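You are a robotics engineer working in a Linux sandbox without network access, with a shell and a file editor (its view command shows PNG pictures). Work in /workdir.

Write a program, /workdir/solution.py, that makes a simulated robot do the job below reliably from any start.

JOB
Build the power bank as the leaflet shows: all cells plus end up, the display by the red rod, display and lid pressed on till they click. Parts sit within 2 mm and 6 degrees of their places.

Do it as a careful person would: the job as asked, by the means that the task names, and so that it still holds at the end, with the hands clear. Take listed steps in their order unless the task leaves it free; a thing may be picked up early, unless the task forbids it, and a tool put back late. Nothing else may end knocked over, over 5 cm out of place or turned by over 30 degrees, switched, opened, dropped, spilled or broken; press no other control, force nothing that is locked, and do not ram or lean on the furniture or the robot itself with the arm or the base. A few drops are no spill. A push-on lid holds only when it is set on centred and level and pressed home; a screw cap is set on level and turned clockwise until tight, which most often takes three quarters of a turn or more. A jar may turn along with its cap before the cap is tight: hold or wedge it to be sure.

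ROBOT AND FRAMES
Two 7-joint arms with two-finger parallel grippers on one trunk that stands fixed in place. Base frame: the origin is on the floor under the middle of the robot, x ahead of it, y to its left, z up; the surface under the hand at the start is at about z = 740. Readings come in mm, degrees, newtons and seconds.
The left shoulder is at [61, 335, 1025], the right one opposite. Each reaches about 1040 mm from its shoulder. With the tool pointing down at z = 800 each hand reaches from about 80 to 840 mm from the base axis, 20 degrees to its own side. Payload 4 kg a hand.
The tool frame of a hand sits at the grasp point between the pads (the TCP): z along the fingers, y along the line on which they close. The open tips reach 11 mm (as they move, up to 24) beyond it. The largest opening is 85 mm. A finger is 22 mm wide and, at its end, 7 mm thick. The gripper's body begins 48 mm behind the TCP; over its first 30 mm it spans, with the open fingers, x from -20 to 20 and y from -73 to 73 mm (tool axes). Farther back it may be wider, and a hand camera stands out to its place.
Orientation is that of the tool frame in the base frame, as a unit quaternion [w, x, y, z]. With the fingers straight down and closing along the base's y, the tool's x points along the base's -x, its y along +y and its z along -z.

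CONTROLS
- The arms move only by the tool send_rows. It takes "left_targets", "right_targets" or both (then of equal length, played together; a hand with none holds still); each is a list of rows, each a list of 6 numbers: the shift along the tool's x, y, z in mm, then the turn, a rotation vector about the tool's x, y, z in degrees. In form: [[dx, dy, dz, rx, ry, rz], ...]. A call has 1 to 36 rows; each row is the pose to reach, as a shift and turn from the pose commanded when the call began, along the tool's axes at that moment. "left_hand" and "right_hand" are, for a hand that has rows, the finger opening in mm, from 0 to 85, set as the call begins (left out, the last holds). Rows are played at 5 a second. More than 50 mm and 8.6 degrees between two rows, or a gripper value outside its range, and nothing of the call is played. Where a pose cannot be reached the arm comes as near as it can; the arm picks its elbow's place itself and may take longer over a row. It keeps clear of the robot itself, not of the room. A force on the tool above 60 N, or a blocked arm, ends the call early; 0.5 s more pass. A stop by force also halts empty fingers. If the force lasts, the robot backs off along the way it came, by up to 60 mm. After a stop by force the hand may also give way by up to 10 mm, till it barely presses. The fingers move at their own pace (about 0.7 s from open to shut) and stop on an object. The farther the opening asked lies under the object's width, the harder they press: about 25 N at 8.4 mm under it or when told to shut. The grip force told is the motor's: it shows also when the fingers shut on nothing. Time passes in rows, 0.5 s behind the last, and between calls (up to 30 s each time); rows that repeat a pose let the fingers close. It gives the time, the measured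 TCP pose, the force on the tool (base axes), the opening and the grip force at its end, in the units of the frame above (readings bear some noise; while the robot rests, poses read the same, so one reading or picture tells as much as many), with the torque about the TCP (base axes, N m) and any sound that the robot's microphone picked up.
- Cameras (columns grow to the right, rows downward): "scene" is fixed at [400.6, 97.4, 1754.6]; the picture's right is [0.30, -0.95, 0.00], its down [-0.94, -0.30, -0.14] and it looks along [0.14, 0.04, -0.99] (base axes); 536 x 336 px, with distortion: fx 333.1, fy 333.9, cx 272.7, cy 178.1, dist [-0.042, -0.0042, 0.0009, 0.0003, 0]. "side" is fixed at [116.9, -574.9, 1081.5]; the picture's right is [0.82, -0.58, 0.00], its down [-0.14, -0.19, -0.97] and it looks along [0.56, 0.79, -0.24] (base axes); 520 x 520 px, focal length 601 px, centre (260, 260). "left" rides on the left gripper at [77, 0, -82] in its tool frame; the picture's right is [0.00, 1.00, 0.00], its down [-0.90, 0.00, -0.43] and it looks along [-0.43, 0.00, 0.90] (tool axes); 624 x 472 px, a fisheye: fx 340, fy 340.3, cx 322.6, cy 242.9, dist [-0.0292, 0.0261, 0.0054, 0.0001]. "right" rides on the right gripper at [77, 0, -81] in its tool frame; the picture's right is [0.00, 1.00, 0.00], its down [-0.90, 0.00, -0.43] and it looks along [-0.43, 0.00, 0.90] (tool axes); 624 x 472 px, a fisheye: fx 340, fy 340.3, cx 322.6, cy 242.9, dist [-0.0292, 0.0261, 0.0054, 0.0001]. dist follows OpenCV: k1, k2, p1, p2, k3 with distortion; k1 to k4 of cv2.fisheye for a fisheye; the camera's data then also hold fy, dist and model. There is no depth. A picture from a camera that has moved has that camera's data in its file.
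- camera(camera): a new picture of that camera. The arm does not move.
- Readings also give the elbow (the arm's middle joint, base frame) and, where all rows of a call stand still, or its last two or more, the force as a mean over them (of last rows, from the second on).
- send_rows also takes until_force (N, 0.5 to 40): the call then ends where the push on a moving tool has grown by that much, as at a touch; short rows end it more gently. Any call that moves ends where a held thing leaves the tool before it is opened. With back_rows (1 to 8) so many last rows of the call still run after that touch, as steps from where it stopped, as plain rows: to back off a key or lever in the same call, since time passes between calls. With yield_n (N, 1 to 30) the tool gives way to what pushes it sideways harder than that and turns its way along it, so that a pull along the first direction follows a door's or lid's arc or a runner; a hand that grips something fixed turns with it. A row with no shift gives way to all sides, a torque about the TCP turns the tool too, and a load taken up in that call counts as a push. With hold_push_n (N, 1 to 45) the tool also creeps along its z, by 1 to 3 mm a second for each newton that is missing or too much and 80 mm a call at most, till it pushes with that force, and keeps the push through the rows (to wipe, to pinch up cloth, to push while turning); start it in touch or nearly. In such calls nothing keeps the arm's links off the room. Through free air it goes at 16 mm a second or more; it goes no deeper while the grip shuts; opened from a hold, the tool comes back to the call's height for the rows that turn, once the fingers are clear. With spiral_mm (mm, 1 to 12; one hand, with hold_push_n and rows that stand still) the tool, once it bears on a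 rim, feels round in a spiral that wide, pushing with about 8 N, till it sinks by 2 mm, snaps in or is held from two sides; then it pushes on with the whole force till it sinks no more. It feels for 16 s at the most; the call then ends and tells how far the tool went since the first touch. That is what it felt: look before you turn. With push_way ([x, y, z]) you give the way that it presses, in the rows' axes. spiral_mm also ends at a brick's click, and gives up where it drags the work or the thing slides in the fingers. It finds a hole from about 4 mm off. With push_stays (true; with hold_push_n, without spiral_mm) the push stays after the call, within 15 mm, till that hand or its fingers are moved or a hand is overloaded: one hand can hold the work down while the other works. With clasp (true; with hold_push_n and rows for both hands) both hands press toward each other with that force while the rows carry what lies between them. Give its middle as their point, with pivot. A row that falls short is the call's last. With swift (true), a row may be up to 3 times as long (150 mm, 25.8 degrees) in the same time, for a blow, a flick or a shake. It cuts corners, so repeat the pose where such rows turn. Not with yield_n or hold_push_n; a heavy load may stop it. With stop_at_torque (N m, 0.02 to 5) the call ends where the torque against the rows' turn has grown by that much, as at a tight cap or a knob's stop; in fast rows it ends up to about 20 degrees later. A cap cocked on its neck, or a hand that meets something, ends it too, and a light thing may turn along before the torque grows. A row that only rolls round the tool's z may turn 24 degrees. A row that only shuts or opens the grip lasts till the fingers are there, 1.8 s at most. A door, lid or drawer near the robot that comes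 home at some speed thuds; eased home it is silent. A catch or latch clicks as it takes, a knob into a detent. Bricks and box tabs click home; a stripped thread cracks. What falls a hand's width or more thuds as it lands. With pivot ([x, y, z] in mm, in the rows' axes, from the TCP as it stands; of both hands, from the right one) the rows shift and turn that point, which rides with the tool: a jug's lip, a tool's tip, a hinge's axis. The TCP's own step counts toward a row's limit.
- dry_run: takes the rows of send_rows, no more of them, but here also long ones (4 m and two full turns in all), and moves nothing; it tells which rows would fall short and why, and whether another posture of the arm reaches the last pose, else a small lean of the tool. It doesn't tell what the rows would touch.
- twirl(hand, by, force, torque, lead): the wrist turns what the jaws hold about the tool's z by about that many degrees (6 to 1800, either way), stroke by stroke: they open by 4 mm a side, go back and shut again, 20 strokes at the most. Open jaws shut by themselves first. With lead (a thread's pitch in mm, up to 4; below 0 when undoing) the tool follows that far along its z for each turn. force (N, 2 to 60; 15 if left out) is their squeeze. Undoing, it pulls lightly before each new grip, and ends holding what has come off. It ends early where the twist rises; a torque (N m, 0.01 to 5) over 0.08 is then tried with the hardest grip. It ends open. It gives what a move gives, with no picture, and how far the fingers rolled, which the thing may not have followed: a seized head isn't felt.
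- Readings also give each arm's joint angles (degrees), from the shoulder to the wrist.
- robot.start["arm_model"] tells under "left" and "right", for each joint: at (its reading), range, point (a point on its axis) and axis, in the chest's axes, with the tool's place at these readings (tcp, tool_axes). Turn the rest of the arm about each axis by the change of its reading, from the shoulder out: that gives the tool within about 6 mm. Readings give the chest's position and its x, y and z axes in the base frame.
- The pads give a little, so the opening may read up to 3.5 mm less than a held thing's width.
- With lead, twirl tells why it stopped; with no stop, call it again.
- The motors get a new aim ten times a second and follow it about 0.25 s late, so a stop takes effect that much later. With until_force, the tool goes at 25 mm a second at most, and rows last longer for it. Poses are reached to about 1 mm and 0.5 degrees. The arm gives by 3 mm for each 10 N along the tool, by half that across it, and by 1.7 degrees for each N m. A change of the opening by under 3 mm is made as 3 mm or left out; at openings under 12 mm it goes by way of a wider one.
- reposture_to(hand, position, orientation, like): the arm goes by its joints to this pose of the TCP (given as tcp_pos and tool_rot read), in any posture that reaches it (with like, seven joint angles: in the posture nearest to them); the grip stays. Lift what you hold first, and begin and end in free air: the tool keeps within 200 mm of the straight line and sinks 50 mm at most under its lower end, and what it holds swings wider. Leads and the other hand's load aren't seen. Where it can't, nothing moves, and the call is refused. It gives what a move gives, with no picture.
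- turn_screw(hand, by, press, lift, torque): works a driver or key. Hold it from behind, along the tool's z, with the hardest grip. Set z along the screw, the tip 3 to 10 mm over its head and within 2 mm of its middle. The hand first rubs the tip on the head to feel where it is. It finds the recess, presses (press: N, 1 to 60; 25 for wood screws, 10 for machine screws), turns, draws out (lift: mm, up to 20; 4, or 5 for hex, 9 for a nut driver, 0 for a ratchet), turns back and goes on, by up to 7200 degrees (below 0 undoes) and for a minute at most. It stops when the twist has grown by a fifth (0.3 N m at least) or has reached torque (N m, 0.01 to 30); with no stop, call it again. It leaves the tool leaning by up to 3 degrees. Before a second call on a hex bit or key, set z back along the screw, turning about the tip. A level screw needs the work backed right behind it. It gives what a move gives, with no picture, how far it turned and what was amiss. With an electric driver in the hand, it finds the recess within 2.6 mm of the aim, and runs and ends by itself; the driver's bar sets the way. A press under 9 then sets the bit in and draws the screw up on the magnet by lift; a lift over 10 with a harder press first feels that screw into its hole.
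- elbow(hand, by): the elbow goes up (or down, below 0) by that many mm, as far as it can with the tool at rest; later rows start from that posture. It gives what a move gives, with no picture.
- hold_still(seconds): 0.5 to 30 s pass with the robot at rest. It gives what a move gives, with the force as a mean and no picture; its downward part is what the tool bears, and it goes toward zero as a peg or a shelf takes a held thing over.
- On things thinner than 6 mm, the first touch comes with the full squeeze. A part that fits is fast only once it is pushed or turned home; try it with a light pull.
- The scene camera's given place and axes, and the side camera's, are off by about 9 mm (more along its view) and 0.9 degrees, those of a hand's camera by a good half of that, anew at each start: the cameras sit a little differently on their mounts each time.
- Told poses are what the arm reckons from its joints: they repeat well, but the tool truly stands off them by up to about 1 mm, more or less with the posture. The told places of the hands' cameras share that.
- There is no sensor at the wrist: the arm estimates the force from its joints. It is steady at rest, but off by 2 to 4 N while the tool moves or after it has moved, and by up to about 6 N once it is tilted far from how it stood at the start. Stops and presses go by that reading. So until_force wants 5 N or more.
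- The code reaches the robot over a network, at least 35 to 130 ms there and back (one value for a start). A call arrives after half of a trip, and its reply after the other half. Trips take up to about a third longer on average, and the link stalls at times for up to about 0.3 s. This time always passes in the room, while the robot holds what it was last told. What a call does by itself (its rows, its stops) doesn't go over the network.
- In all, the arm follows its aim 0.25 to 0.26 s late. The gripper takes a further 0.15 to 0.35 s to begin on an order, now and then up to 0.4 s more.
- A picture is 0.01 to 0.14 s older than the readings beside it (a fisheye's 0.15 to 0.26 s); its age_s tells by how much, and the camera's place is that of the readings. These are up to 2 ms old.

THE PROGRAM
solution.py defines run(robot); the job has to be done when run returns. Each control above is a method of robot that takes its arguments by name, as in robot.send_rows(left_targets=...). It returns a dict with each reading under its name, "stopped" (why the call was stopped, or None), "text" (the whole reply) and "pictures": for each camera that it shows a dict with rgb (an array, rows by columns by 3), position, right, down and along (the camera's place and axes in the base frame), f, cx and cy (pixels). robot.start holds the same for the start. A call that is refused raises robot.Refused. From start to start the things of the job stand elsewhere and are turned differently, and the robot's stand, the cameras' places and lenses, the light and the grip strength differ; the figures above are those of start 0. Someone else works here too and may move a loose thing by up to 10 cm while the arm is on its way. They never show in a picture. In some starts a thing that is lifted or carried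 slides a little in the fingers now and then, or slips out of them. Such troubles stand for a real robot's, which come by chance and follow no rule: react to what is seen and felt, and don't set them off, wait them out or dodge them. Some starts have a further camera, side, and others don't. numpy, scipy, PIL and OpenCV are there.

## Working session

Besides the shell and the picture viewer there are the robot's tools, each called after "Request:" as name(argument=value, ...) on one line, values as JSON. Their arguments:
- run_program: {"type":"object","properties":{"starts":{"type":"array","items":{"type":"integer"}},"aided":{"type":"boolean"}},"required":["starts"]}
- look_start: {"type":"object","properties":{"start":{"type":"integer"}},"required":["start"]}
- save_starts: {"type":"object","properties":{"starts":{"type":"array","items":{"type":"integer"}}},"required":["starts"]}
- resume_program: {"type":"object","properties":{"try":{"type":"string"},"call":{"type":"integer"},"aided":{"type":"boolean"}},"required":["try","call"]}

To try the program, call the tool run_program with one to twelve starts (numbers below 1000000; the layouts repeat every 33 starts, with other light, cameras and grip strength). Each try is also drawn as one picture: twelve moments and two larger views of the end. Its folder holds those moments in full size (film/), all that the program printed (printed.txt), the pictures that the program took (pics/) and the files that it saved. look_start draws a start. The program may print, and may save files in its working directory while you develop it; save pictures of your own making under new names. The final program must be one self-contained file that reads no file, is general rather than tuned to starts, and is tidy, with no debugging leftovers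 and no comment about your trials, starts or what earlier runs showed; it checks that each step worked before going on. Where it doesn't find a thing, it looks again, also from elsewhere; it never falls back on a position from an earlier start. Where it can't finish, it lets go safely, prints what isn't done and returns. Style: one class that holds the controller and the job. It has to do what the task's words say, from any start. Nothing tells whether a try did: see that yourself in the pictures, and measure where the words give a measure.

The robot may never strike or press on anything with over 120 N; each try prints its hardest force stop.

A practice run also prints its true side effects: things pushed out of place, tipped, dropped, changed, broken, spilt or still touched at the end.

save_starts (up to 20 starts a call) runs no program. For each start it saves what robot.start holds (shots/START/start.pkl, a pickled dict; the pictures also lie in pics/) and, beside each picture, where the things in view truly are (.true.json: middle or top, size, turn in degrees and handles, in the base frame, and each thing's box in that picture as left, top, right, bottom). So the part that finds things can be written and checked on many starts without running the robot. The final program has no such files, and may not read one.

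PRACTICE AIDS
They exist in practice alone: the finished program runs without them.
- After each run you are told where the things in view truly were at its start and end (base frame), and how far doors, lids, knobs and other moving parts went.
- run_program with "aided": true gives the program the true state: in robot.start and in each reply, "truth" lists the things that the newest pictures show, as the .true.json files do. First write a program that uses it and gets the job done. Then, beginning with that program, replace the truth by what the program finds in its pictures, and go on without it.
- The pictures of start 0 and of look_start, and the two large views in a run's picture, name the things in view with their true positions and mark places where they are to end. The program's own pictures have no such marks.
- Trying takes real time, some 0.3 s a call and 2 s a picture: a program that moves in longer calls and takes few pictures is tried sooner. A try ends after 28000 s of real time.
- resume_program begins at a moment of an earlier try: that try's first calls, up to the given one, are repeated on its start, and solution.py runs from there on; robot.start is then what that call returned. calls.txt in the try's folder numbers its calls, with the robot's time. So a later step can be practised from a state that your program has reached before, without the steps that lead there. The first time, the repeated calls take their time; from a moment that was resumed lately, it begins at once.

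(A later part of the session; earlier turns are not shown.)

```bash
cd /workdir; ls -la src tools; wc -l src/*; cat src/p1_base.py
```

```text
src:
total 88
drwxr-xr-x 2 agent agent  4096 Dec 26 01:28 .
drwxr-xr-x 9 agent agent  4096 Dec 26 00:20 ..
-rw-r--r-- 1 agent agent   586 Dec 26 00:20 dev_base.py
-rw-r--r-- 1 agent agent  6123 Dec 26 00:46 dev_m1.py
-rw-r--r-- 1 agent agent   575 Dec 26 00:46 dev_r.py
-rw-r--r-- 1 agent agent  1110 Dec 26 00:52 dev_s.py
-rw-r--r-- 1 agent agent 11908 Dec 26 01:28 p1_base.py
-rw-r--r-- 1 agent agent  3526 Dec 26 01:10 p1b_search.py
-rw-r--r-- 1 agent agent  8528 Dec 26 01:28 p2_parts.py
-rw-r--r-- 1 agent agent  3261 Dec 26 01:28 p2b_find.py
-rw-r--r-- 1 agent agent  2057 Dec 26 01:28 p2c_hold.py
-rw-r--r-- 1 agent agent 13339 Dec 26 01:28 p3_ctl.py
-rw-r--r-- 1 agent agent  5479 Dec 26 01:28 p4_job.py

tools:
total 128
drwxr-xr-x 2 agent agent 4096 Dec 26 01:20 .
drwxr-xr-x 9 agent agent 4096 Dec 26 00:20 ..
-rw-r--r-- 1 agent agent 2277 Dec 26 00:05 base.py
-rw-r--r-- 1 agent agent 8005 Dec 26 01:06 cal17.pkl
-rw-r--r-- 1 agent agent 1591 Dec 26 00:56 cal2.py
-rw-r--r-- 1 agent agent 1938 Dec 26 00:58 cal3.py
-rw-r--r-- 1 agent agent 1174 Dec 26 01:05 cal4.py
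-rw-r--r-- 1 agent agent 1815 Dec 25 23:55 cam.py
-rw-r--r-- 1 agent agent 2504 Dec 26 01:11 det.py
-rw-r--r-- 1 agent agent 8166 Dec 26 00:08 efit.py
-rw-r--r-- 1 agent agent  601 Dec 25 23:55 ex1.py
-rw-r--r-- 1 agent agent 1422 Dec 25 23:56 ex2.py
-rw-r--r-- 1 agent agent 1507 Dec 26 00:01 ex3.py
-rw-r--r-- 1 agent agent 1457 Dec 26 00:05 ex4.py
-rw-r--r-- 1 agent agent  665 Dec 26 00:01 kin.py
-rw-r--r-- 1 agent agent  737 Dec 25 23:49 lay.py
-rw-r--r-- 1 agent agent  898 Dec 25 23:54 lay2.py
-rw-r--r-- 1 agent agent  471 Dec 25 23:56 leaf.py
-rw-r--r-- 1 agent agent  218 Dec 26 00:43 lg.sh
-rw-r--r-- 1 agent agent 1807 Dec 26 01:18 lib.py
-rw-r--r-- 1 agent agent 1255 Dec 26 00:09 m_cal.py
-rw-r--r-- 1 agent agent 1189 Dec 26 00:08 m_jig.py
-rw-r--r-- 1 agent agent 1059 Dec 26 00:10 m_ortho.py
-rw-r--r-- 1 agent agent 2625 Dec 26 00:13 m_parts.py
-rw-r--r-- 1 agent agent  649 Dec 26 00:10 m_res.py
-rw-r--r-- 1 agent agent  180 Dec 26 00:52 mk.sh
-rw-r--r-- 1 agent agent 1591 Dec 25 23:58 mont.py
-rw-r--r-- 1 agent agent  663 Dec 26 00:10 mounts.pkl
-rw-r--r-- 1 agent agent 1820 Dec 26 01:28 pl.py
-rw-r--r-- 1 agent agent  745 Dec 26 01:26 t.py
    9 src/dev_base.py
   83 src/dev_m1.py
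   11 src/dev_r.py
   18 src/dev_s.py
  259 src/p1_base.py
   68 src/p1b_search.py
  156 src/p2_parts.py
   62 src/p2b_find.py
   35 src/p2c_hold.py
  265 src/p3_ctl.py
   90 src/p4_job.py
 1056 total
"""Builds the power bank of the leaflet, part by part, guided by the hand cameras.

Poses are 4 x 4 matrices in mm. A part's frame has its origin in the middle of its
underside, z up and +x toward the end that belongs at the red rod.
"""
import itertools
from types import SimpleNamespace

import cv2
import numpy as np
from numpy.linalg import inv, norm
from scipy.optimize import least_squares, linprog
from scipy.spatial.transform import Rotation


# ---------------------------------------------------------------- poses

def frame(xyz=(0, 0, 0), yaw=0.0, pitch=0.0, roll=0.0):
    pose = np.eye(4)
    pose[:3, :3] = Rotation.from_euler("ZYX", [yaw, pitch, roll], degrees=True).as_matrix()
    pose[:3, 3] = xyz
    return pose


def shift(x=0.0, y=0.0, z=0.0):
    pose = np.eye(4)
    pose[:3, 3] = x, y, z
    return pose


def from_row(row):
    """Pose of a shift and a rotation vector in degrees."""
    pose = shift(*row[:3])
    pose[:3, :3] = cv2.Rodrigues(np.radians(np.asarray(row[3:], float)))[0]
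    return pose


def to_row(pose):
    return np.r_[pose[:3, 3], Rotation.from_matrix(pose[:3, :3]).as_rotvec(degrees=True)]


def apply(pose, points):
    return np.asarray(points, float) @ pose[:3, :3].T + pose[:3, 3]


def heading(pose):
    """Direction of a frame's x axis seen from above, robust to any lean of that axis."""
    return np.degrees(np.arctan2(-pose[0, 1], pose[1, 1]))


def lean(pose):
    return np.degrees(np.arccos(np.clip(abs(pose[2, 2]), 0, 1)))


def wrap(angle):
    return (angle + 180) % 360 - 180


def pointing(xyz, yaw, tilt=0.0, roll=0.0):
    """Tool pose with the camera looking toward yaw and the fingers tilted that way."""
    return frame(xyz, yaw, -tilt, roll) @ np.diag([-1.0, 1.0, -1.0, 1.0])


# ---------------------------------------------------------------- the gripper

MOUNT = frame((77, 0, -81.5), pitch=-25.5) @ frame(yaw=90)
WRIST = 309.5
UPPER_ARM, FOREARM, REACH = 420.8, 314.3, 718
BENCH = 740


def tip_length(opening):
    """How far the finger tips stand beyond the TCP."""
    return -33 + np.sqrt(57.5 ** 2 - (opening / 2 - 5.7) ** 2)


def hand_boxes(opening):
    """Boxes (low corner, high corner) round the camera, the body and both fingers, in the tool frame."""
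    half, tip = opening / 2, tip_length(opening)
    knuckle = 63 + 0.25 * half
    boxes = [((45, -25, -115), (102, 25, -66)), ((-45, -45, -200), (45, 45, -78)),
             ((-20, -knuckle, -100), (20, knuckle, tip - 80)), ((-20, -40, -80), (20, 40, -48))]
    for width, outer, back, front in ((11, half + 7.5, 16, 0), (11, half + 14, 38, 16), (20, half + 33, 55, 38),
                                      (20, (half + 35 + knuckle) / 2, 68, 55), (20, knuckle - 4, 80, 68)):
        boxes.append(((-width, half, tip - back), (width, outer, tip - front)))
        boxes.append(((-width, -outer, tip - back), (width, -half, tip - front)))
    return np.array(boxes, float)


# ---------------------------------------------------------------- shapes

def slab(x, half_x, half_y, radius, low, high, edges=""):
    """A prism with rounded corners. Letters of edges: t top outline, b bottom outline,
    s upright silhouette, h rim of a hole, o hides what lies behind it."""
    return SimpleNamespace(x=x, half=np.array([half_x, half_y], float), radius=radius,
                           low=low, high=high, edges=edges)


def disc(x, radius, low, high, edges=""):
    return slab(x, radius, radius, radius, low, high, edges)


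def outline(prism, spacing=1.5):
    """Points and outward normals round a prism, seen from above."""
    straight = prism.half - prism.radius
    count = max(2, int(np.ceil(2 * prism.radius / spacing)))
    points, normals = [], []
    for quarter, signs in enumerate(((1, 1), (-1, 1), (-1, -1), (1, -1))):
        angles = np.pi / 2 * (quarter + (np.arange(count) + 0.5) / count)
        arc = np.c_[np.cos(angles), np.sin(angles)]
        along = quarter % 2
        steps = int(2 * straight[along] / spacing)
        normal = np.eye(2)[1 - along] * signs[1 - along]
        side = np.tile(normal * prism.half, (steps, 1))
        side[:, along] = straight[along] * (2 * (np.arange(steps) + 0.5) / max(steps, 1) - 1)
        points += [straight * signs + prism.radius * arc, side]
        normals += [arc, np.tile(normal, (steps, 1))]
    return np.vstack(points) + (prism.x, 0), np.vstack(normals)


def shape(*prisms):
    """Samples the level edges of the prisms once."""
    rows = []
    for index, prism in enumerate(prisms):
        points, normals = outline(prism)
        for letter, z, up in (("t", prism.high, 1), ("h", prism.high, 1), ("b", prism.low, -1)):
            if letter in prism.edges:
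                rows.append(np.c_[points, np.full(len(points), z), normals,
                                  np.tile([up, letter != "h", index], (len(points), 1))])
    rows = np.vstack(rows)
    return SimpleNamespace(prisms=prisms, points=rows[:, :3], normals=rows[:, 3:5],
                           up=rows[:, 5], solid=rows[:, 6] > 0, owner=rows[:, 7])


def box_of(prism):
    return np.array([(prism.x - prism.half[0], -prism.half[1], prism.low),
                     (prism.x + prism.half[0], prism.half[1], prism.high)])


def hidden(points, eye, boxes):
    """Which of the points the boxes hide from the eye."""
    way = eye - points
    way[np.abs(way) < 1e-9] = 1e-9
    first, second = ((np.reshape(boxes, (-1, 2, 3))[:, corner, None] - points) / way for corner in (0, 1))
    enter, leave = np.minimum(first, second).max(2), np.maximum(first, second).min(2)
    return ((enter < leave) & (leave > 0) & (enter < 1)).any(0)


def visible_edges(model, eye):
    """Points, tangents and prism numbers of the edges that an eye in the part's frame sees."""
    facing = np.sum(model.normals * (eye[:2] - model.points[:, :2]), 1) > 0
    seen = (facing & model.solid) | (model.up * (eye[2] - model.points[:, 2]) > 0)
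    points, owners = [model.points[seen]], [model.owner[seen]]
    tangents = [np.c_[-model.normals[seen, 1], model.normals[seen, 0], np.zeros(seen.sum())]]
    for index, prism in enumerate(model.prisms):
        if "s" not in prism.edges:
            continue
        heights = np.arange(prism.low + 0.75, prism.high, 1.5)
        for sx, sy, side in itertools.product((1, -1), repeat=3):
            centre = (prism.half - prism.radius) * (sx, sy) + (prism.x, 0)
            dx, dy = eye[:2] - centre
            ratio = prism.radius / max(np.hypot(dx, dy), 1e-6)
            angle = np.arctan2(dy, dx) + side * np.arccos(min(ratio, 1))
            normal = np.array([np.cos(angle), np.sin(angle)])
            if ratio < 1 and normal[0] * sx > 0 and normal[1] * sy > 0:
                points.append(np.c_[np.tile(centre + prism.radius * normal, (len(heights), 1)), heights])
                tangents.append(np.tile([0, 0, 1.0], (len(heights), 1)))
                owners.append(np.full(len(heights), index))
    points, tangents, owners = np.vstack(points), np.vstack(tangents), np.concatenate(owners)
    seen = np.ones(len(points), bool)
    for index, prism in enumerate(model.prisms):
        if "o" in prism.edges:
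            seen &= (owners == index) | ~hidden(points, eye, box_of(prism) + [[0.15], [-0.15]])
    return points[seen], tangents[seen], owners[seen]


# ---------------------------------------------------------------- edge fitting

def project(view, points):
    """Pixels of points in the camera's frame (a fisheye)."""
    fx, fy, cx, cy, k1, k2, k3, k4 = view.lens
    radius = np.hypot(points[..., 0], points[..., 1]) + 1e-9
    angle = np.arctan2(radius, points[..., 2])
    square = angle * angle
    scale = angle * (1 + square * (k1 + square * (k2 + square * (k3 + square * k4)))) / radius
    return np.stack([fx * points[..., 0] * scale + cx, fy * points[..., 1] * scale + cy], -1)


def in_sight(view, points, blockers=()):
    """Which base-frame points lie in the picture, clear of the hand and of (pose, box) blockers."""
    pixels = project(view, apply(inv(view.camera), points))
    rows, columns = view.image.shape[:2]
    seen = ((pixels > 6) & (pixels < (columns - 7, rows - 7))).all(1)
    for pose, boxes in ((view.tool, view.hand_boxes), *blockers):
        back = inv(pose)
        seen[seen] = ~hidden(apply(back, points[seen]), apply(back, view.camera[:3, 3]), boxes)
    return seen


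def nearest_edge(image, pixels, normals, reach):
    """Offset along each normal to the likeliest edge within reach, and that edge's contrast."""
    steps = np.arange(-reach - 1, reach + 1.01, 0.5)
    across = normals[:, ::-1] * (-1, 1)
    profile = 0
    for side in (-1, 0, 1):
        at = ((pixels + side * across)[:, None] + steps[:, None] * normals[:, None]).astype(np.float32)
        profile = profile + cv2.remap(image, at, None, cv2.INTER_CUBIC, borderMode=cv2.BORDER_REPLICATE) / 3
    slope, steps = norm(profile[:, 2:] - profile[:, :-2], axis=2), steps[2:-2]
    before, middle, after = slope[:, :-2], slope[:, 1:-1], slope[:, 2:]
    merit = ((middle >= before) & (middle > after)) * np.sqrt(middle) * np.exp(-(steps / reach) ** 2)
    best = np.arange(len(pixels)), merit.argmax(1)
    bend = np.minimum(before[best] - 2 * middle[best] + after[best], -1e-6)
    offsets = steps[best[1]] + 0.5 * np.clip(0.5 * (before[best] - after[best]) / bend, -0.5, 0.5)
    return offsets, np.where(merit[best] > 0, middle[best], 0)


def match(view, model, pose, reach, blockers):
    """Pairs the model's visible edge points with edges in the picture."""
    to_camera = inv(view.camera) @ pose
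    points, tangents, owners = visible_edges(model, inv(to_camera)[:3, 3])
    seen = in_sight(view, apply(pose, points), blockers)
    if seen.sum() < 4:
        return None
    points, tangents = points[seen], tangents[seen]
    pixels = project(view, apply(to_camera, points))
    along = project(view, apply(to_camera, points + 0.1 * tangents)) - pixels
    normals = along[:, ::-1] * (1, -1) / (norm(along, axis=1, keepdims=True) + 1e-12)
    offsets, contrast = nearest_edge(view.image, pixels, normals, reach)
    pull = np.stack([np.sum((project(view, apply(to_camera, points + 0.01 * axis)) - pixels) * normals, 1)
                     for axis in np.eye(3)], 1) / 0.01
    return SimpleNamespace(view=view, points=points, owners=owners[seen], pixels=pixels, normals=normals,
                           offsets=offsets, contrast=contrast, weights=np.clip(contrast / 25, 0, 1) ** 2,
                           jacobian=np.c_[pull, np.radians(np.cross(points, pull))])


def fit(views, model, guess, spread, reaches=(6, 4, 3, 2, 2), blockers=()):
    """Draws a model onto the edges in the views.

    spread tells how far the guess may be off, as a row in the part's frame. The result has
    the pose and its score: the share of visible edge points that lie on an edge.
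    """
    pose, stiffness = guess, 1 / np.square(np.asarray(spread, float))
    for reach in reaches:
        matches = [m for m in (match(view, model, pose, reach, blockers) for view in views) if m]
        if not matches:
            return SimpleNamespace(pose=guess, score=0.0, matches=[])
        jacobian, offsets, weights, contrast = (
            np.concatenate([getattr(m, name) for m in matches])
            for name in ("jacobian", "offsets", "weights", "contrast"))
        strayed, step = to_row(inv(guess) @ pose), np.zeros(6)
        for scale in reach / np.array([2, 3, 5, 6]):
            trust = weights / (1 + ((offsets - jacobian @ step) / scale) ** 2) ** 2
            step = np.linalg.solve(jacobian.T @ (jacobian * trust[:, None]) + np.diag(stiffness),
                                   jacobian.T @ (trust * offsets) - stiffness * strayed)
        pose = pose @ from_row(step)
    on_edge = np.exp(-((offsets - jacobian @ step) / 0.8) ** 2) * np.clip(contrast / 12, 0, 1)
    return SimpleNamespace(pose=pose, score=on_edge.mean(), matches=matches)
```

```bash
cd /workdir; cat src/p1b_search.py src/p2_parts.py
```

```text
# ---------------------------------------------------------------- searching from above

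def tint(colours):
    """Red and blue against green, as shares of the brightness."""
    return (colours[..., ::2] - colours[..., 1:2]) / (colours.sum(-1, keepdims=True) + 30)


def overhead(views, centre, half, step):
    """The views laid onto the level of centre and blended: edge directions and tint for each cell."""
    xs, ys = (centre[k] + step * np.arange(-int(half[k] / step), int(half[k] / step) + 1) for k in (0, 1))
    grid = np.stack(np.broadcast_arrays(xs[None], ys[:, None], centre[2]), -1)
    total, weights = 0, 0
    for view in views:
        coarse = grid[::4, ::4]
        rays = view.camera[:3, 3] - coarse
        weight = np.clip(rays[..., 2] / norm(rays, axis=-1) - 0.55, 0, 1) ** 2
        weight *= in_sight(view, coarse.reshape(-1, 3)).reshape(weight.shape)
        if not weight.any():
            continue
        weight = cv2.resize(cv2.erode(weight, np.ones((3, 3))), grid.shape[1::-1])[..., None]
        pixels = project(view, apply(inv(view.camera), grid)).astype(np.float32)
        colours = cv2.remap(cv2.GaussianBlur(view.image, (0, 0), 0.45 * step), pixels, None, cv2.INTER_LINEAR)
        dx, dy = (cv2.Sobel(np.log(colours + 25), cv2.CV_32F, k, 1 - k) / 8 for k in (1, 0))
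        direction = np.stack([dx * dx - dy * dy, 2 * dx * dy], -1).sum(2)
        direction /= (dx * dx + dy * dy).sum(2, keepdims=True) + 0.06 ** 2
        total, weights = total + weight * np.dstack([direction, tint(colours)]), weights + weight
    blend = np.zeros((len(ys), len(xs), 4)) + total / (weights + 1e-3)
    return SimpleNamespace(grid=grid, step=step, maps=cv2.GaussianBlur(blend.astype(np.float32), (0, 0), 0.7))


def scan(plan, points, normals, yaws):
    """How well an outline fits the plan's edges at each cell, at its best yaw, and that yaw."""
    size = int(norm(points, axis=1).max() / plan.step) + 2
    padded = np.pad(plan.maps[..., :2], ((size, size), (size, size), (0, 0)))
    best, best_yaw = np.full(plan.grid.shape[:2], -1.0), np.zeros(plan.grid.shape[:2])
    for yaw in yaws:
        turn = frame(yaw=yaw)[:2, :2]
        cells = np.rint(points @ turn.T / plan.step).astype(int) + size
        angles = 2 * (np.arctan2(normals[:, 1], normals[:, 0]) + np.radians(yaw))
        kernel = np.zeros((2 * size + 1, 2 * size + 1, 2), np.float32)
        np.add.at(kernel, (cells[:, 1], cells[:, 0]), np.c_[np.cos(angles), np.sin(angles)] / len(points))
        score = cv2.matchTemplate(padded, kernel, cv2.TM_CCORR)
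        best_yaw[score > best] = yaw
        best = np.maximum(best, score)
    return best, best_yaw


def peaks(plan, score, yaws, count, apart):
    """The best places of a scan that lie apart, as (score, pose)."""
    score, found = score.copy(), []
    for _ in range(count):
        cell = np.unravel_index(score.argmax(), score.shape)
        found.append((score[cell], frame(plan.grid[cell], yaws[cell])))
        cv2.circle(score, (int(cell[1]), int(cell[0])), int(apart / plan.step), -1, -1)
    return found


def colour_at(views, points):
    """Median colour of base-frame points in the views that show them."""
    samples = [np.empty((0, 3))]
    for view in views:
        shown = points[in_sight(view, points)]
        columns, rows = np.rint(project(view, apply(inv(view.camera), shown))).astype(int).T
        samples.append(view.image[rows, columns])
    samples = np.vstack(samples)
    return np.median(samples, 0) if len(samples) else np.zeros(3)




# ---------------------------------------------------------------- the bench, in the jig's frame

TABLE, MAT, CEILING = -16.5, -10.5, 106
ROD = 65.5
BORES = 20.8 * np.arange(-2.5, 3)

JIG_FRAME = [slab(0, 83, 24.6, 2.5, -10, 0, "t"), slab(0, 73.1, 14.6, 0.2, -5, 0, "h")]
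RODS = [disc(x, 1.55, 4, 82, "s") for x in (-ROD, ROD)]
JIG = shape(*JIG_FRAME, *RODS)
RISERS = [(shift(y=110), slab(215, 50, 6.5, 0, MAT, -3.5)), (shift(y=52), slab(215, 50, 6.5, 0, MAT, -3.5))]
GROUND = [(shift(), slab(0, 2000, 2000, 0, -60, TABLE)), (shift(y=55), slab(0, 340, 160, 0, -60, MAT)), *RISERS]
FIXTURES = [
    (shift(), JIG_FRAME[0]), (shift(), slab(0, 71.5, 13.1, 8.5, 0, 4.2)),
    *[(shift(), disc(x, 2.5, 0, 85)) for x in (-ROD, ROD)],
    *[(shift(y=y), disc(x, 13.2, MAT, 0)) for x in (160, 215, 270) for y in (-5, -60)],   # cell rings
    (shift(y=209), slab(0, 40, 9, 0, MAT, 23)),                                           # sign
    (frame((0, 236, TABLE), roll=-28) @ shift(y=10), slab(-12, 252, 10, 0, 0, 320)),        # leaflet
    (shift(y=98), slab(-525, 150, 45, 0, TABLE, 20)),                                    # charger
    (shift(y=-45), slab(-550, 152, 68, 0, TABLE, -11))]                                   # cables


def ground_height(points):
    heights = np.full(len(points), TABLE)
    for pose, prism in GROUND:
        heights[(np.abs(points[:, :2] - pose[:2, 3] - (prism.x, 0)) <= prism.half).all(1)] = prism.high
    return heights


def settled(spot, half):
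    """The ways in which a flat foot of that half size can come to rest at a spot, as poses."""
    foot = np.array(list(itertools.product(np.linspace(-1, 1, 29), np.linspace(-1, 1, 9), [0]))) * (*half, 1)
    heights = ground_height(apply(frame(spot[:3, 3], heading(spot)), foot))
    planes = {(heights[0], 0, 0)}
    if np.ptp(heights):
        planes = {tuple(linprog((1, x, y), -np.c_[np.ones(len(foot)), foot[:, :2]], -heights,
                                bounds=(None, None)).x.round(3))
                  for x, y in np.array([(0.08, 0), (-0.08, 0), (0, 0.3), (0, -0.3)]) * half}
    return [frame((*spot[:2, 3], z), heading(spot), -np.degrees(along), np.degrees(across))
            for z, along, across in planes]


def solids(obstacles):
    """Packs (pose, prism) pairs into arrays."""
    return SimpleNamespace(
        centres=np.array([apply(pose, box_of(prism).mean(0)) for pose, prism in obstacles]),
        axes=np.array([pose[:3, :3].T for pose, _ in obstacles]),
        cores=np.array([(*(prism.half - prism.radius), (prism.high - prism.low) / 2) for _, prism in obstacles]),
        radii=np.array([prism.radius for _, prism in obstacles]))


def clearance(pose, boxes, packed):
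    """Least gap between boxes that ride with the pose and the solids, by separating axes."""
    own = np.broadcast_to(pose[:3, :3].T, packed.axes.shape)
    crossed = np.cross(packed.axes[:, :, None], own[:, None]).reshape(-1, 9, 3) + (0, 0, 1e-6)
    axes = np.concatenate([packed.axes, own, crossed / norm(crossed, axis=2, keepdims=True)], 1)
    shares = np.abs(axes @ packed.axes.transpose(0, 2, 1))
    theirs = (shares * packed.cores[:, None]).sum(2) + packed.radii[:, None] * norm(shares[..., :2], axis=2)
    ours = np.abs(axes @ pose[:3, :3]) @ (boxes[:, 1] - boxes[:, 0]).T / 2
    apart = np.abs(axes @ apply(pose, boxes.mean(1)).T - axes @ packed.centres[..., None])
    return (apart - ours - theirs[..., None]).max(1).min()


GROUND_SOLIDS = solids(GROUND)


# ---------------------------------------------------------------- the parts

def rod_holes(z):
    return [disc(x, 2.1, 0, z, "h") for x in (-ROD, ROD)]


def resting(body, pitch=0, roll=0):
    """A way to lie: the part's pose over the middle of its foot, and the foot's half size."""
    turn = frame(pitch=pitch, roll=roll) @ shift(z=-body.high / 2)
    spans = np.abs(turn[:3, :3]) @ (*body.half, body.high / 2)
    foot = np.maximum(spans[:2] - (0.3, 0.95 if abs(pitch) == 90 else 0) * np.array(body.radius), 0.5)
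    return SimpleNamespace(pose=shift(z=spans[2]) @ turn, foot=foot, upright=not (pitch or roll))


def grip_of(width, tip, span, length, offsets=(0,), x=0, turn=0, max_tilt=30):
    """A way to take a part by two faces that are width apart and 2 * length long.

    tip is the usual height of the finger tips on the part and span the heights that they may have;
    x and turn place the grip, offsets move it along the faces; max_tilt is the most that the hand
    may lean while it fits the part, or None for a grip that only serves to move it.
    """
    return SimpleNamespace(width=width, tip=tip, span=span, length=length, offsets=offsets,
                           pose=frame((x, 0, 0), turn), max_tilt=max_tilt)


def kind_of(name, prisms, colour, grips, lying=(), directed=False):
    """A kind of part: colour is its tint, lying its other ways to lie; directed if its ends differ."""
    body = prisms[0]
    return SimpleNamespace(
        name=name, model=shape(*prisms), body=body, colour=colour, grips=grips, directed=directed,
        round=body.half[0] == body.radius, solids=[body] + [prism for prism in prisms[1:] if "o" in prism.edges],
        rests=[resting(body, *angles) for angles in ((), *lying)])


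NEUTRAL = (-0.02, -0.03)
ALONG = (0, -18, 18, -36, 36)
SPRING_BOARD = kind_of(
    "spring board", [slab(0, 70, 11, 7.4, 0, 1.6, "t"), *rod_holes(1.6), *[disc(x, 6.4, 0, 1.6, "h") for x in BORES]],
    (-0.11, -0.15), [grip_of(22, -3.5, (-5.8, -2), 60, ALONG)])
GREY_HOLDER = kind_of(
    "grey holder", [slab(0, 70.5, 12, 7.6, 0, 18, "tbs"), *rod_holes(18), *[disc(x, 9.5, 0, 18, "h") for x in BORES]],
    NEUTRAL, [grip_of(24, 5, (1.5, 11), 60, ALONG)])
CELL = kind_of(
    "cell", [disc(0, 9.1, 0, 65, "tbs"), disc(0, 7.4, 0, 65, "h")],
    (0.08, 0.15), [grip_of(18.2, 42, (20, 55), 0), grip_of(18.2, 26, (20, 55), 0, (-3, 3), max_tilt=None)], [(90, 0)])
WHITE_HOLDER = kind_of(
    "white holder", [slab(0, 70.5, 12, 7.55, 0, 12, "tbs"), *rod_holes(12), *[disc(x, 4.5, 0, 12, "h") for x in BORES]],
    NEUTRAL, [grip_of(24, 2, (1.5, 7), 60, ALONG)])
CONTROL_BOARD = kind_of(
    "control board", [slab(0, 70, 11, 7.4, 0, 1.6, "t"), *rod_holes(1.6),
                      *[slab(x, 7.4, 3.7, 0.2, 1.6, 13.3, "to") for x in (-44, -22)],
                      slab(12, 4.5, 4.5, 0.2, 1.6, 5.2, "to"), slab(42, 13, 5.9, 0.2, 1.6, 5.1, "tbo")],
    (-0.07, 0.16), [grip_of(7.4, 3.8, (2.8, 8), 17, (0, -11, 11), x=-33)], directed=True)
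DISPLAY = kind_of(
    "display", [slab(0, 15, 8, 0.3, 0, 8, "bs"), slab(0, 14.25, 7.15, 0.2, 0, 8, "h"),
                slab(-1.2, 10.75, 4.65, 0.2, 0, 8, "h"), slab(10.4, 1, 1.85, 0.2, 0, 8, "h"),
                *[slab(x, 1.85, 2.65, 0.2, 0, 8, "h") for x in (-8.25, -3.65, 0.9, 5.5)]],
    (-0.04, 0), [grip_of(16, 1.5, (1.2, 4), 14, (0, -8, 8), max_tilt=15),
                 grip_of(30, 1.3, (1.2, 4), 6, (0, -5, 5), turn=90, max_tilt=None)], directed=True)
BUTTON = kind_of(
    "button", [disc(0, 6, 1.5, 10.5, "tso"), disc(0, 7.3, 0, 1.5, "b")],
    (0.2, -0.17), [grip_of(12, 2.8, (2, 6), 0, (0, -6, 6), max_tilt=15),
                   grip_of(12, -3.5, (-4, 7.5), 0, (-2.5, 2.5), max_tilt=None)], [(96, 0)])
SLEEVE = kind_of(
    "sleeve", [slab(0, 73, 14.6, 10, 0, 88, "tbs"), slab(0, 71.5, 13.1, 8.5, 0, 88, "h")],
    (-0.05, -0.05), [grip_of(29.2, 63, (40, 75), 60, ALONG)], [(0, 90)])
LID = kind_of(
    "lid", [slab(0, 73, 14.55, 10.2, 6.5, 9, "tbo"), *[slab(x, 8, 4.2, 0.2, 0, 9, "h") for x in (-44, -22)],
            disc(12, 6.8, 0, 9, "h"), slab(42, 15.8, 8.6, 0.2, 0, 9, "h")],
    NEUTRAL, [grip_of(29, 4.5, (1.2, 4.5), 60, ALONG[:3], max_tilt=0),
              grip_of(29, 1.5, (1.2, 5), 60, ALONG, max_tilt=None)], directed=True)


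def step_of(kind, x, z, entry, on=None, drop=0, press=None):
    """A step of the leaflet: the part's seat in the jig, the height at which it first meets the
    stack, the part that it is aligned with, how far it slides down by itself, where it is pressed."""
    return SimpleNamespace(kind=kind, pose=shift(x, 0, z), entry=entry, on=on, drop=drop, press=press)


STEPS = [
    step_of(SPRING_BOARD, 0, 4.2, 84, drop=5),
    step_of(GREY_HOLDER, 0, 5.9, 84),
    *[step_of(CELL, x, 8.8, 24, on=GREY_HOLDER) for x in BORES],
    step_of(WHITE_HOLDER, 0, 64, 84),
    step_of(CONTROL_BOARD, 0, 75.7, 84),
    step_of(DISPLAY, 42, 81, 84, on=CONTROL_BOARD, press=0),
    step_of(BUTTON, 12, 80.7, 85, on=CONTROL_BOARD),
    step_of(SLEEVE, 0, 0, 86, on=CONTROL_BOARD),
    step_of(LID, 0, 83.5, 90, on=SLEEVE, press=-7)]
```

```bash
cd /workdir; cat src/p2b_find.py src/p2c_hold.py src/p3_ctl.py
```

```text
# ---------------------------------------------------------------- recognising parts

def nearest_views(views, point, count=3):
    showing = [view for view in views if in_sight(view, point[None])[0]]
    return sorted(showing, key=lambda view: norm(view.camera[:3, 3] - point))[:count]


def off_colour(views, kind, pose):
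    """How far the tint at a pose is from that of the kind."""
    inside = itertools.product(*[np.linspace(low, high, count + 2)[1:-1]
                                 for low, high, count in zip(*box_of(kind.body), (15, 5, 3))])
    return norm(tint(colour_at(views, apply(pose, list(inside)))) - kind.colour)


def examine(views, kind, rest, spot):
    """The part that rests about at a spot, fitted both ways round where its ends differ."""
    axes = np.abs(rest.pose[:3, :3].T)
    spread = np.r_[axes @ (3, 3, 0.4), axes @ (0.5, 0.3, 3)]
    best = None
    for turn in (0, 180) if kind.directed or not rest.upright else (0,):
        for ground in settled(spot @ frame(yaw=turn), rest.foot):
            slack = np.r_[1, 1, 3, 8, 5, 1] if lean(ground) > 0.5 else 1
            found = fit(views, kind.model, ground @ rest.pose, spread * slack, (6, 4, 3, 3, 2, 2))
            if best is None or found.score > best.score:
                best = found
    return SimpleNamespace(kind=kind, rest=rest, pose=best.pose, score=best.score,
                           spot=best.pose @ inv(rest.pose), stain=off_colour(views, kind, best.pose))


def search(views, kind, rest, centre, half):
    """Places in a region at which the views may show a part, each with its merit."""
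    points, tangents, _ = visible_edges(kind.model, apply(inv(rest.pose), (0, 0, 1e4)))
    points, tangents = apply(rest.pose, points), tangents @ rest.pose[:3, :3].T
    level = np.median(points[:, 2])
    keep = (np.abs(points[:, 2] - level) < 4) & (np.abs(tangents[:, 2]) < 0.5)
    length = np.ptp(points[:, 0])
    yaws = [0] if kind.round and rest.upright else range(0, 180, int(550 / max(length, 50)))
    found = []
    for floor in (MAT, MAT + 7 if length > 100 and level < 5 else TABLE):
        plan = overhead(views, (*centre, floor - 1 + level), half, 1.5)
        score, best_yaw = scan(plan, points[keep, :2], tangents[keep][:, [1, 0]] * (1, -1), yaws)
        if norm(kind.colour) > 0.15 and (kind is not CELL or not rest.upright):
            score -= 2 * np.clip(norm(cv2.blur(plan.maps[..., 2:], (5, 5)) - kind.colour, axis=2) - 0.1, 0, 0.1)
        for strength, spot in peaks(plan, score, best_yaw, 14 if kind is CELL else 4, 12 + length / 5):
            near = nearest_views(views, spot[:3, 3])
            if strength > 0.15 and near and (np.abs(spot[:2, 3]) > JIG_FRAME[0].half).any():
                part = examine(near, kind, rest, spot)
                part.merit = part.score + strength - 3 * max(0, part.stain - 0.07)
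                found += [part] if part.score > 0.4 and part.stain < 0.14 else []
    return found


def bodies(part):
    return [(part.pose, prism) for prism in part.kind.solids]


def overlap(first, second):
    """Whether two findings claim the same room."""
    core = box_of(first.kind.body) + [[1], [-1]] * np.array([3, 3, -3])
    return clearance(first.pose, core[None], solids(bodies(second))) < -2


# ---------------------------------------------------------------- ways to hold a part

def holds(kind, final):
    """The ways to hold a kind of part, best first; if final, only those that can fit it."""
    ways = []
    for number, grip in enumerate(kind.grips):
        steepest = grip.max_tilt if final else 60
        for offset, tilt, roll in itertools.product(grip.offsets, range(-60, 61, 15), (0, -7, 7, -14, 14)):
            if steepest is None or abs(tilt) > steepest:
                continue
            sine, cosine = np.sin(np.radians(tilt)), np.cos(np.radians(tilt))
            height = grip.tip + 11 * abs(sine)
            contact = np.clip(offset - 11 * cosine * np.sign(tilt), -grip.length, grip.length)
            lowest = height + (contact - offset) * sine / cosine
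            for opening in (grip.width + 14, grip.width + 8):
                rise = max(0, grip.span[0] - grip.tip + (opening / 2 + 7) * abs(np.sin(np.radians(roll))))
                if lowest + rise > grip.span[1] or abs(contact - offset) > 11 * cosine + 0.1:
                    continue
                fingers = pointing((0, 0, 0), 0, tilt) @ shift(z=-tip_length(grip.width))
                cost = ((tilt / 15) ** 2 + max(tilt, 0) / 10 + abs(offset) / 9 + abs(roll) * 1.2 + number
                        + (opening < grip.width + 10))
                for yaw in range(0, 360, 15 if kind.round else 180):
                    facing = frame(yaw=yaw * kind.directed) @ shift(offset, 0, height)
                    ways.append(SimpleNamespace(
                        grip=grip, opening=opening, cost=cost, twin=frame(yaw=0 if kind.directed else yaw),
                        name=(number, offset, tilt, yaw * kind.directed), roll=roll,
                        tool=grip.pose @ facing @ shift(z=rise) @ fingers,
                        approach=grip.pose @ facing @ frame((0, 0, rise), roll=roll) @ fingers))
    return sorted(ways, key=lambda way: way.cost)


def cheapest(plans):
    return min(filter(None, plans), key=lambda plan: plan.cost, default=None)


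class PowerBankBuilder:
    """The controller and the job. Once the jig is found, all poses count from it."""

    def __init__(self, robot):
        self.robot = robot
        self.reading = robot.start
        self.hand = "right"
        self.arms = {}
        for hand in ("left", "right"):
            shoulder = np.add(robot.start["arm_model"][hand]["point"][1], robot.start["chest position"])
            self.arms[hand] = SimpleNamespace(
                shoulder=shoulder, origin=np.eye(4), mount=MOUNT, aim=self.told(hand), doubt=np.ones(6),
                park=pointing((330, 1.25 * shoulder[1], BENCH + 260), 180))
        self.loose = []
        self.built = []
        self.load = None
        self.clicked = False

    # ------------------------------------------------------------ the arms

    @property
    def arm(self):
        return self.arms[self.hand]

    @property
    def tool(self):
        return inv(self.arm.origin) @ self.told(self.hand)

    @property
    def opening(self):
        return self.reading[self.hand + "_opening"]

    def told(self, hand):
        w, x, y, z = self.reading[hand + "_tool_rot"]
        pose = shift(*self.reading[hand + "_tcp_pos"])
        pose[:3, :3] = Rotation.from_quat([x, y, z, w]).as_matrix()
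        return pose

    def rebase(self, hand, origin):
        """Lets the hand's poses count from a new origin."""
        arm, back = self.arms[hand], inv(origin)
        arm.origin, arm.shoulder = arm.origin @ origin, apply(back, arm.shoulder)
        arm.aim, arm.park = back @ arm.aim, back @ arm.park

    def bearing(self, hand, point):
        dx, dy, _ = point - self.arms[hand].shoulder
        return np.degrees(np.arctan2(dy, dx))

    def twist(self, hand, tool):
        """The tool's heading against the arm's; the wrist cannot turn through zero."""
        return (heading(tool) - self.bearing(hand, apply(tool, (0, 0, -WRIST)))) % 360

    def reaches(self, hand, tool):
        """Whether the arm can take the pose, with its elbow up and its wrist well within range."""
        wrist = apply(tool, (0, 0, -WRIST)) - self.arms[hand].shoulder
        span = norm(wrist)
        if not (330 < span < REACH and 35 < self.twist(hand, tool) < 325):
            return False
        rise = np.arcsin(wrist[2] / span) - np.arccos(
            (span ** 2 + FOREARM ** 2 - UPPER_ARM ** 2) / (2 * span * FOREARM))
        forearm = np.r_[np.cos(rise) * wrist[:2] / norm(wrist[:2]), np.sin(rise)]
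        return 10 < np.degrees(np.arccos(forearm @ tool[:3, 2])) < 104

    def within_reach(self, tool, pivot):
        """The pose, leant about the pivot no more than the arm's length asks."""
        axis = np.cross(tool[:3, 2], pivot - self.arm.shoulder)
        nudge = shift(*pivot) @ from_row(np.r_[0, 0, 0, 0.5 * axis / norm(axis)]) @ shift(*-pivot)
        for _ in range(90):
            if norm(apply(tool, (0, 0, -WRIST)) - self.arm.shoulder) < REACH + 3:
                break
            tool = nudge @ tool
        return tool

    def between(self, start, goal, step):
        """Poses from start to goal, a row apart."""
        first = heading(start)
        turn = self.twist(self.hand, goal) - self.twist(self.hand, start)
        turn += wrap(heading(goal) - first - turn)
        upright = frame(yaw=-first) @ start
        swing = to_row(frame(yaw=-first - turn) @ goal @ inv(upright)) * (0, 0, 0, 1, 1, 1)
        way = goal[:3, 3] - start[:3, 3]
        count = int(max(1, np.ceil(norm(way) / step), np.ceil(np.hypot(turn, norm(swing)) / 8)))
        poses = []
        for share in np.arange(1, count + 1) / count:
            pose = frame(yaw=first + share * turn) @ from_row(share * swing) @ upright
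            pose[:3, 3] = start[:3, 3] + share * way
            poses.append(pose)
        return poses

    def play(self, path, **options):
        """Sends one call of rows; tells whether the arm was stopped on the way."""
        arm = self.arm
        options[self.hand + "_targets"] = [to_row(inv(arm.aim) @ pose).tolist() for pose in path]
        self.reading = self.robot.send_rows(**options)
        self.clicked |= "snap" in str(self.reading.get("heard"))
        stopped = self.reading["stopped"]
        error = to_row(inv(path[-1]) @ self.tool)
        short = not stopped and "until_force" not in options and max(norm(error[:3]) / 6, norm(error[3:]) / 3) > 1
        travel = norm(path[-1][:3, 3] - arm.aim[:3, 3])
        if stopped or short:
            arm.aim, arm.doubt = self.tool, np.ones(6)
        elif travel > 2 and "until_force" not in options:
            # Rows count from the pose last commanded, which shows only through noisy readings.
            doubt = arm.doubt + np.repeat([(travel / 300) ** 2, 0.01], 3)
            arm.doubt = doubt / (doubt + 1)
            arm.aim = path[-1] @ from_row(arm.doubt * error)
        else:
            arm.aim = path[-1]
        if self.load and (self.opening < self.load.width - 4 or "left the tool" in str(stopped)):
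            name, self.load = self.load.kind.name, None
            raise RuntimeError(f"the {name} slipped out of the fingers")
        if short:
            raise RuntimeError(f"the {self.hand} arm fell short")
        return bool(stopped)

    def move(self, *goals, step=45, rest=1, grip=None):
        """Takes the tool through free air by way of the goals."""
        corners, path = [self.arm.aim, *goals], [self.arm.aim]
        for start, goal in zip(corners, goals):
            for pose in self.between(start, goal, step):
                path += self.between(path[-1], self.within_reach(pose, pose[:3, 3]), step + 1)
        path = path[1:] + path[-1:] * rest
        options = {} if grip is None else {self.hand + "_hand": float(grip)}
        for first in range(0, len(path), 24):
            if self.play(path[first:first + 24], **options):
                raise RuntimeError(f"the {self.hand} arm was stopped on its way")

    def feel(self, goal, force, step):
        """Goes toward the goal until the force grows; tells whether it did."""
        step = max(step, norm(goal[:3, 3] - self.arm.aim[:3, 3]) / 35)
        return self.play(self.between(self.arm.aim, goal, step), until_force=force)

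    def raised(self, tool, height):
        """The pose, raised until the hand and its load are above a height."""
        corners = [apply(tool, list(itertools.product(*box.T))) for box in hand_boxes(self.opening)]
        if self.load:
            corners.append(apply(tool @ self.load.pose, list(itertools.product(*box_of(self.load.kind.body).T))))
        return shift(z=max(0, height - np.vstack(corners)[:, 2].min())) @ tool

    def travel(self, goal, grip=None):
        """Up, across above everything on the bench, and down to the goal."""
        self.move(self.raised(self.arm.aim, CEILING), self.raised(goal, CEILING), goal, grip=grip)

    def use(self, hand):
        """Parks the other hand."""
        if hand != self.hand:
            self.travel(self.arm.park)
            self.hand = hand

    # ------------------------------------------------------------ seeing

    def look(self):
        self.reading = self.robot.hold_still(seconds=0.5)
        picture = self.robot.camera(camera=self.hand)["pictures"][self.hand]
        left, _, right = np.linalg.svd(np.array([picture["right"], picture["down"], picture["along"]]).T)
        tool = self.told(self.hand)
        tool[:3, :3] = left @ right @ MOUNT[:3, :3].T
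        tool = inv(self.arm.origin) @ tool
        return SimpleNamespace(
            tool=tool, camera=tool @ self.arm.mount, hand_boxes=hand_boxes(self.opening)[1:] + [[-1.2], [1.2]],
            lens=[picture["f"], picture["fy"], picture["cx"], picture["cy"], *picture["dist"]],
            image=cv2.GaussianBlur(picture["rgb"].astype(np.float32), (0, 0), 0.6))

    def view_from(self, spot, twist=180, tilt=0, distance=150):
        """Takes a picture of a spot from above it."""
        spot = np.asarray(spot, float)
        tool = pointing(spot, self.bearing(self.hand, spot) + twist, tilt) @ shift(-35, 0, -distance)
        self.travel(self.raised(self.within_reach(tool, spot), CEILING), grip=85)
        return self.look()

    def jig_in(self, view, near, half):
        """The jig's pose as one view shows it, or None."""
        plan = overhead([view], near, half, 2)
        top = shape(*JIG_FRAME)
        for _, pose in peaks(plan, *scan(plan, top.points[:, :2], top.normals, range(0, 180, 3)), 3, 30):
            found = fit([view], top, pose, (8, 8, 15, 1.5, 1.5, 3), (6, 4, 3, 2, 2))
            found = fit([view], JIG, found.pose, (3, 3, 5, 1.5, 1.5, 1), (4, 3, 2, 2))
            reds = [tint(colour_at([view], apply(found.pose, [(x, 0, z) for z in range(10, 70, 3)])))[0]
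                    for x in (ROD, -ROD)]
            if found.score > 0.6 and abs(reds[0] - reds[1]) > 0.06:
                return found.pose @ frame(yaw=0 if reds[0] > reds[1] else 180)
        return None

    def find_jig(self):
        """Looks over the bench until the jig shows, and counts from there."""
        for hand in self.arms:
            self.rebase(hand, shift(z=BENCH - TABLE))
        for hand, x, y in (("left", 600, 150), ("left", 600, 330), ("left", 450, 200),
                           ("right", 600, 0), ("right", 600, -300), ("right", 450, -200)):
            self.use(hand)
            jig = self.jig_in(self.view_from((x, y, 0), distance=220), (x, y, 0), (200, 280))
            if jig is not None:
                for name in self.arms:
                    self.rebase(name, frame((*jig[:2, 3], 0), heading(jig)))
                return
        raise RuntimeError("the jig was not found")

    def calibrate(self, views):
        """Finds how the camera sits on its mount from the jig and the fingers in the views."""
        sightings = [(view, self.jig_in(view, (0, 0, 0), (115, 55))) for view in views]
        sightings = [(view.tool, inv(view.camera) @ jig) for view, jig in sightings if jig is not None]
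        if len(sightings) < 4:
            raise RuntimeError(f"the {self.hand} camera saw too little of the jig")
        tip = tip_length(self.opening)
        pads = shape(*[slab(side * (self.opening / 2 + 3.5), 3.5, 11, 0.2, -37.5, 0, "tbs") for side in (-1, 1)])
        pads_pose, pads_seen = frame((0, 0, tip), 90), []

        def misfit(unknown):
            mount, back = MOUNT @ from_row(unknown[:6]), inv(frame(unknown[6:9], unknown[9]))
            return np.concatenate(
                [unknown / (6, 6, 6, 0.6, 0.6, 0.6, 50, 50, 1, 5)]
                + [to_row(back @ tool @ mount @ jig) / (0.5, 0.5, 0.7, 0.8, 0.4, 0.1) for tool, jig in sightings]
                + [(apply(mount, tips) - pads_pose[:3, 3]) / 0.1 for tips in pads_seen])

        unknown = least_squares(misfit, np.zeros(10), loss="soft_l1").x
        unknown = least_squares(misfit, unknown, loss="cauchy", f_scale=2).x
        mount = MOUNT @ from_row(unknown[:6])
        bare = [SimpleNamespace(**{**vars(view), "camera": mount, "hand_boxes": []}) for view in views]
        found = fit(bare, pads, pads_pose, (3, 3, 3, 0.01, 0.01, 0.01), (8, 5, 3, 2, 2))
        if found.score > 0.35:
            pads_seen.append(apply(inv(mount), found.pose[:3, 3]))
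            unknown = least_squares(misfit, unknown, loss="soft_l1", f_scale=2).x
            unknown = least_squares(misfit, unknown, loss="cauchy", f_scale=2).x
        self.arm.mount, jig = MOUNT @ from_row(unknown[:6]), frame(unknown[6:9], unknown[9])
        self.rebase(self.hand, jig)
        for view in views:
            view.tool = inv(jig) @ view.tool
            view.camera = view.tool @ self.arm.mount

    def survey(self, hand, twist=180):
        """Pictures of the hand's half of the mat."""
        self.use(hand)
        side = 1 if hand == "right" else -1
        return [self.view_from((side * x, y, 0), twist, distance=205)
                for x, y in ((100, 115), (300, 115), (300, -95), (100, -95))]

    def first_look(self):
        """Calibrates both cameras and finds the parts."""
        self.find_jig()
        views = []
        for hand in self.arms:
            self.use(hand)
            own = [self.view_from((0, 0, 0), twist, tilt)
                   for twist, tilt in ((180, -15), (100, -15), (100, 15), (260, 15), (260, -15))]
            own += self.survey(hand)
            self.calibrate(own)
            views += own
        self.take_stock(views)

    def missing(self, kind):
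        """How many parts of a kind are neither built in nor known to lie on the bench."""
        return sum(step.kind is kind for step in STEPS[len(self.built):]) - sum(
            part.kind is kind for part in self.loose)

    def take_stock(self, views, centre=(0, 20), half=(440, 260)):
        """Searches a region of the views for the parts that are missing."""
        kinds = {step.kind.name: step.kind for step in STEPS}.values()
        for upright in (True, False):
            findings = [part for kind in kinds if self.missing(kind) for rest in kind.rests
                        if rest.upright == upright for part in search(views, kind, rest, centre, half)]
            for part in sorted(findings, key=lambda part: -part.merit):
                if self.missing(part.kind) and not any(overlap(part, other) for other in self.loose):
                    self.loose.append(part)
```

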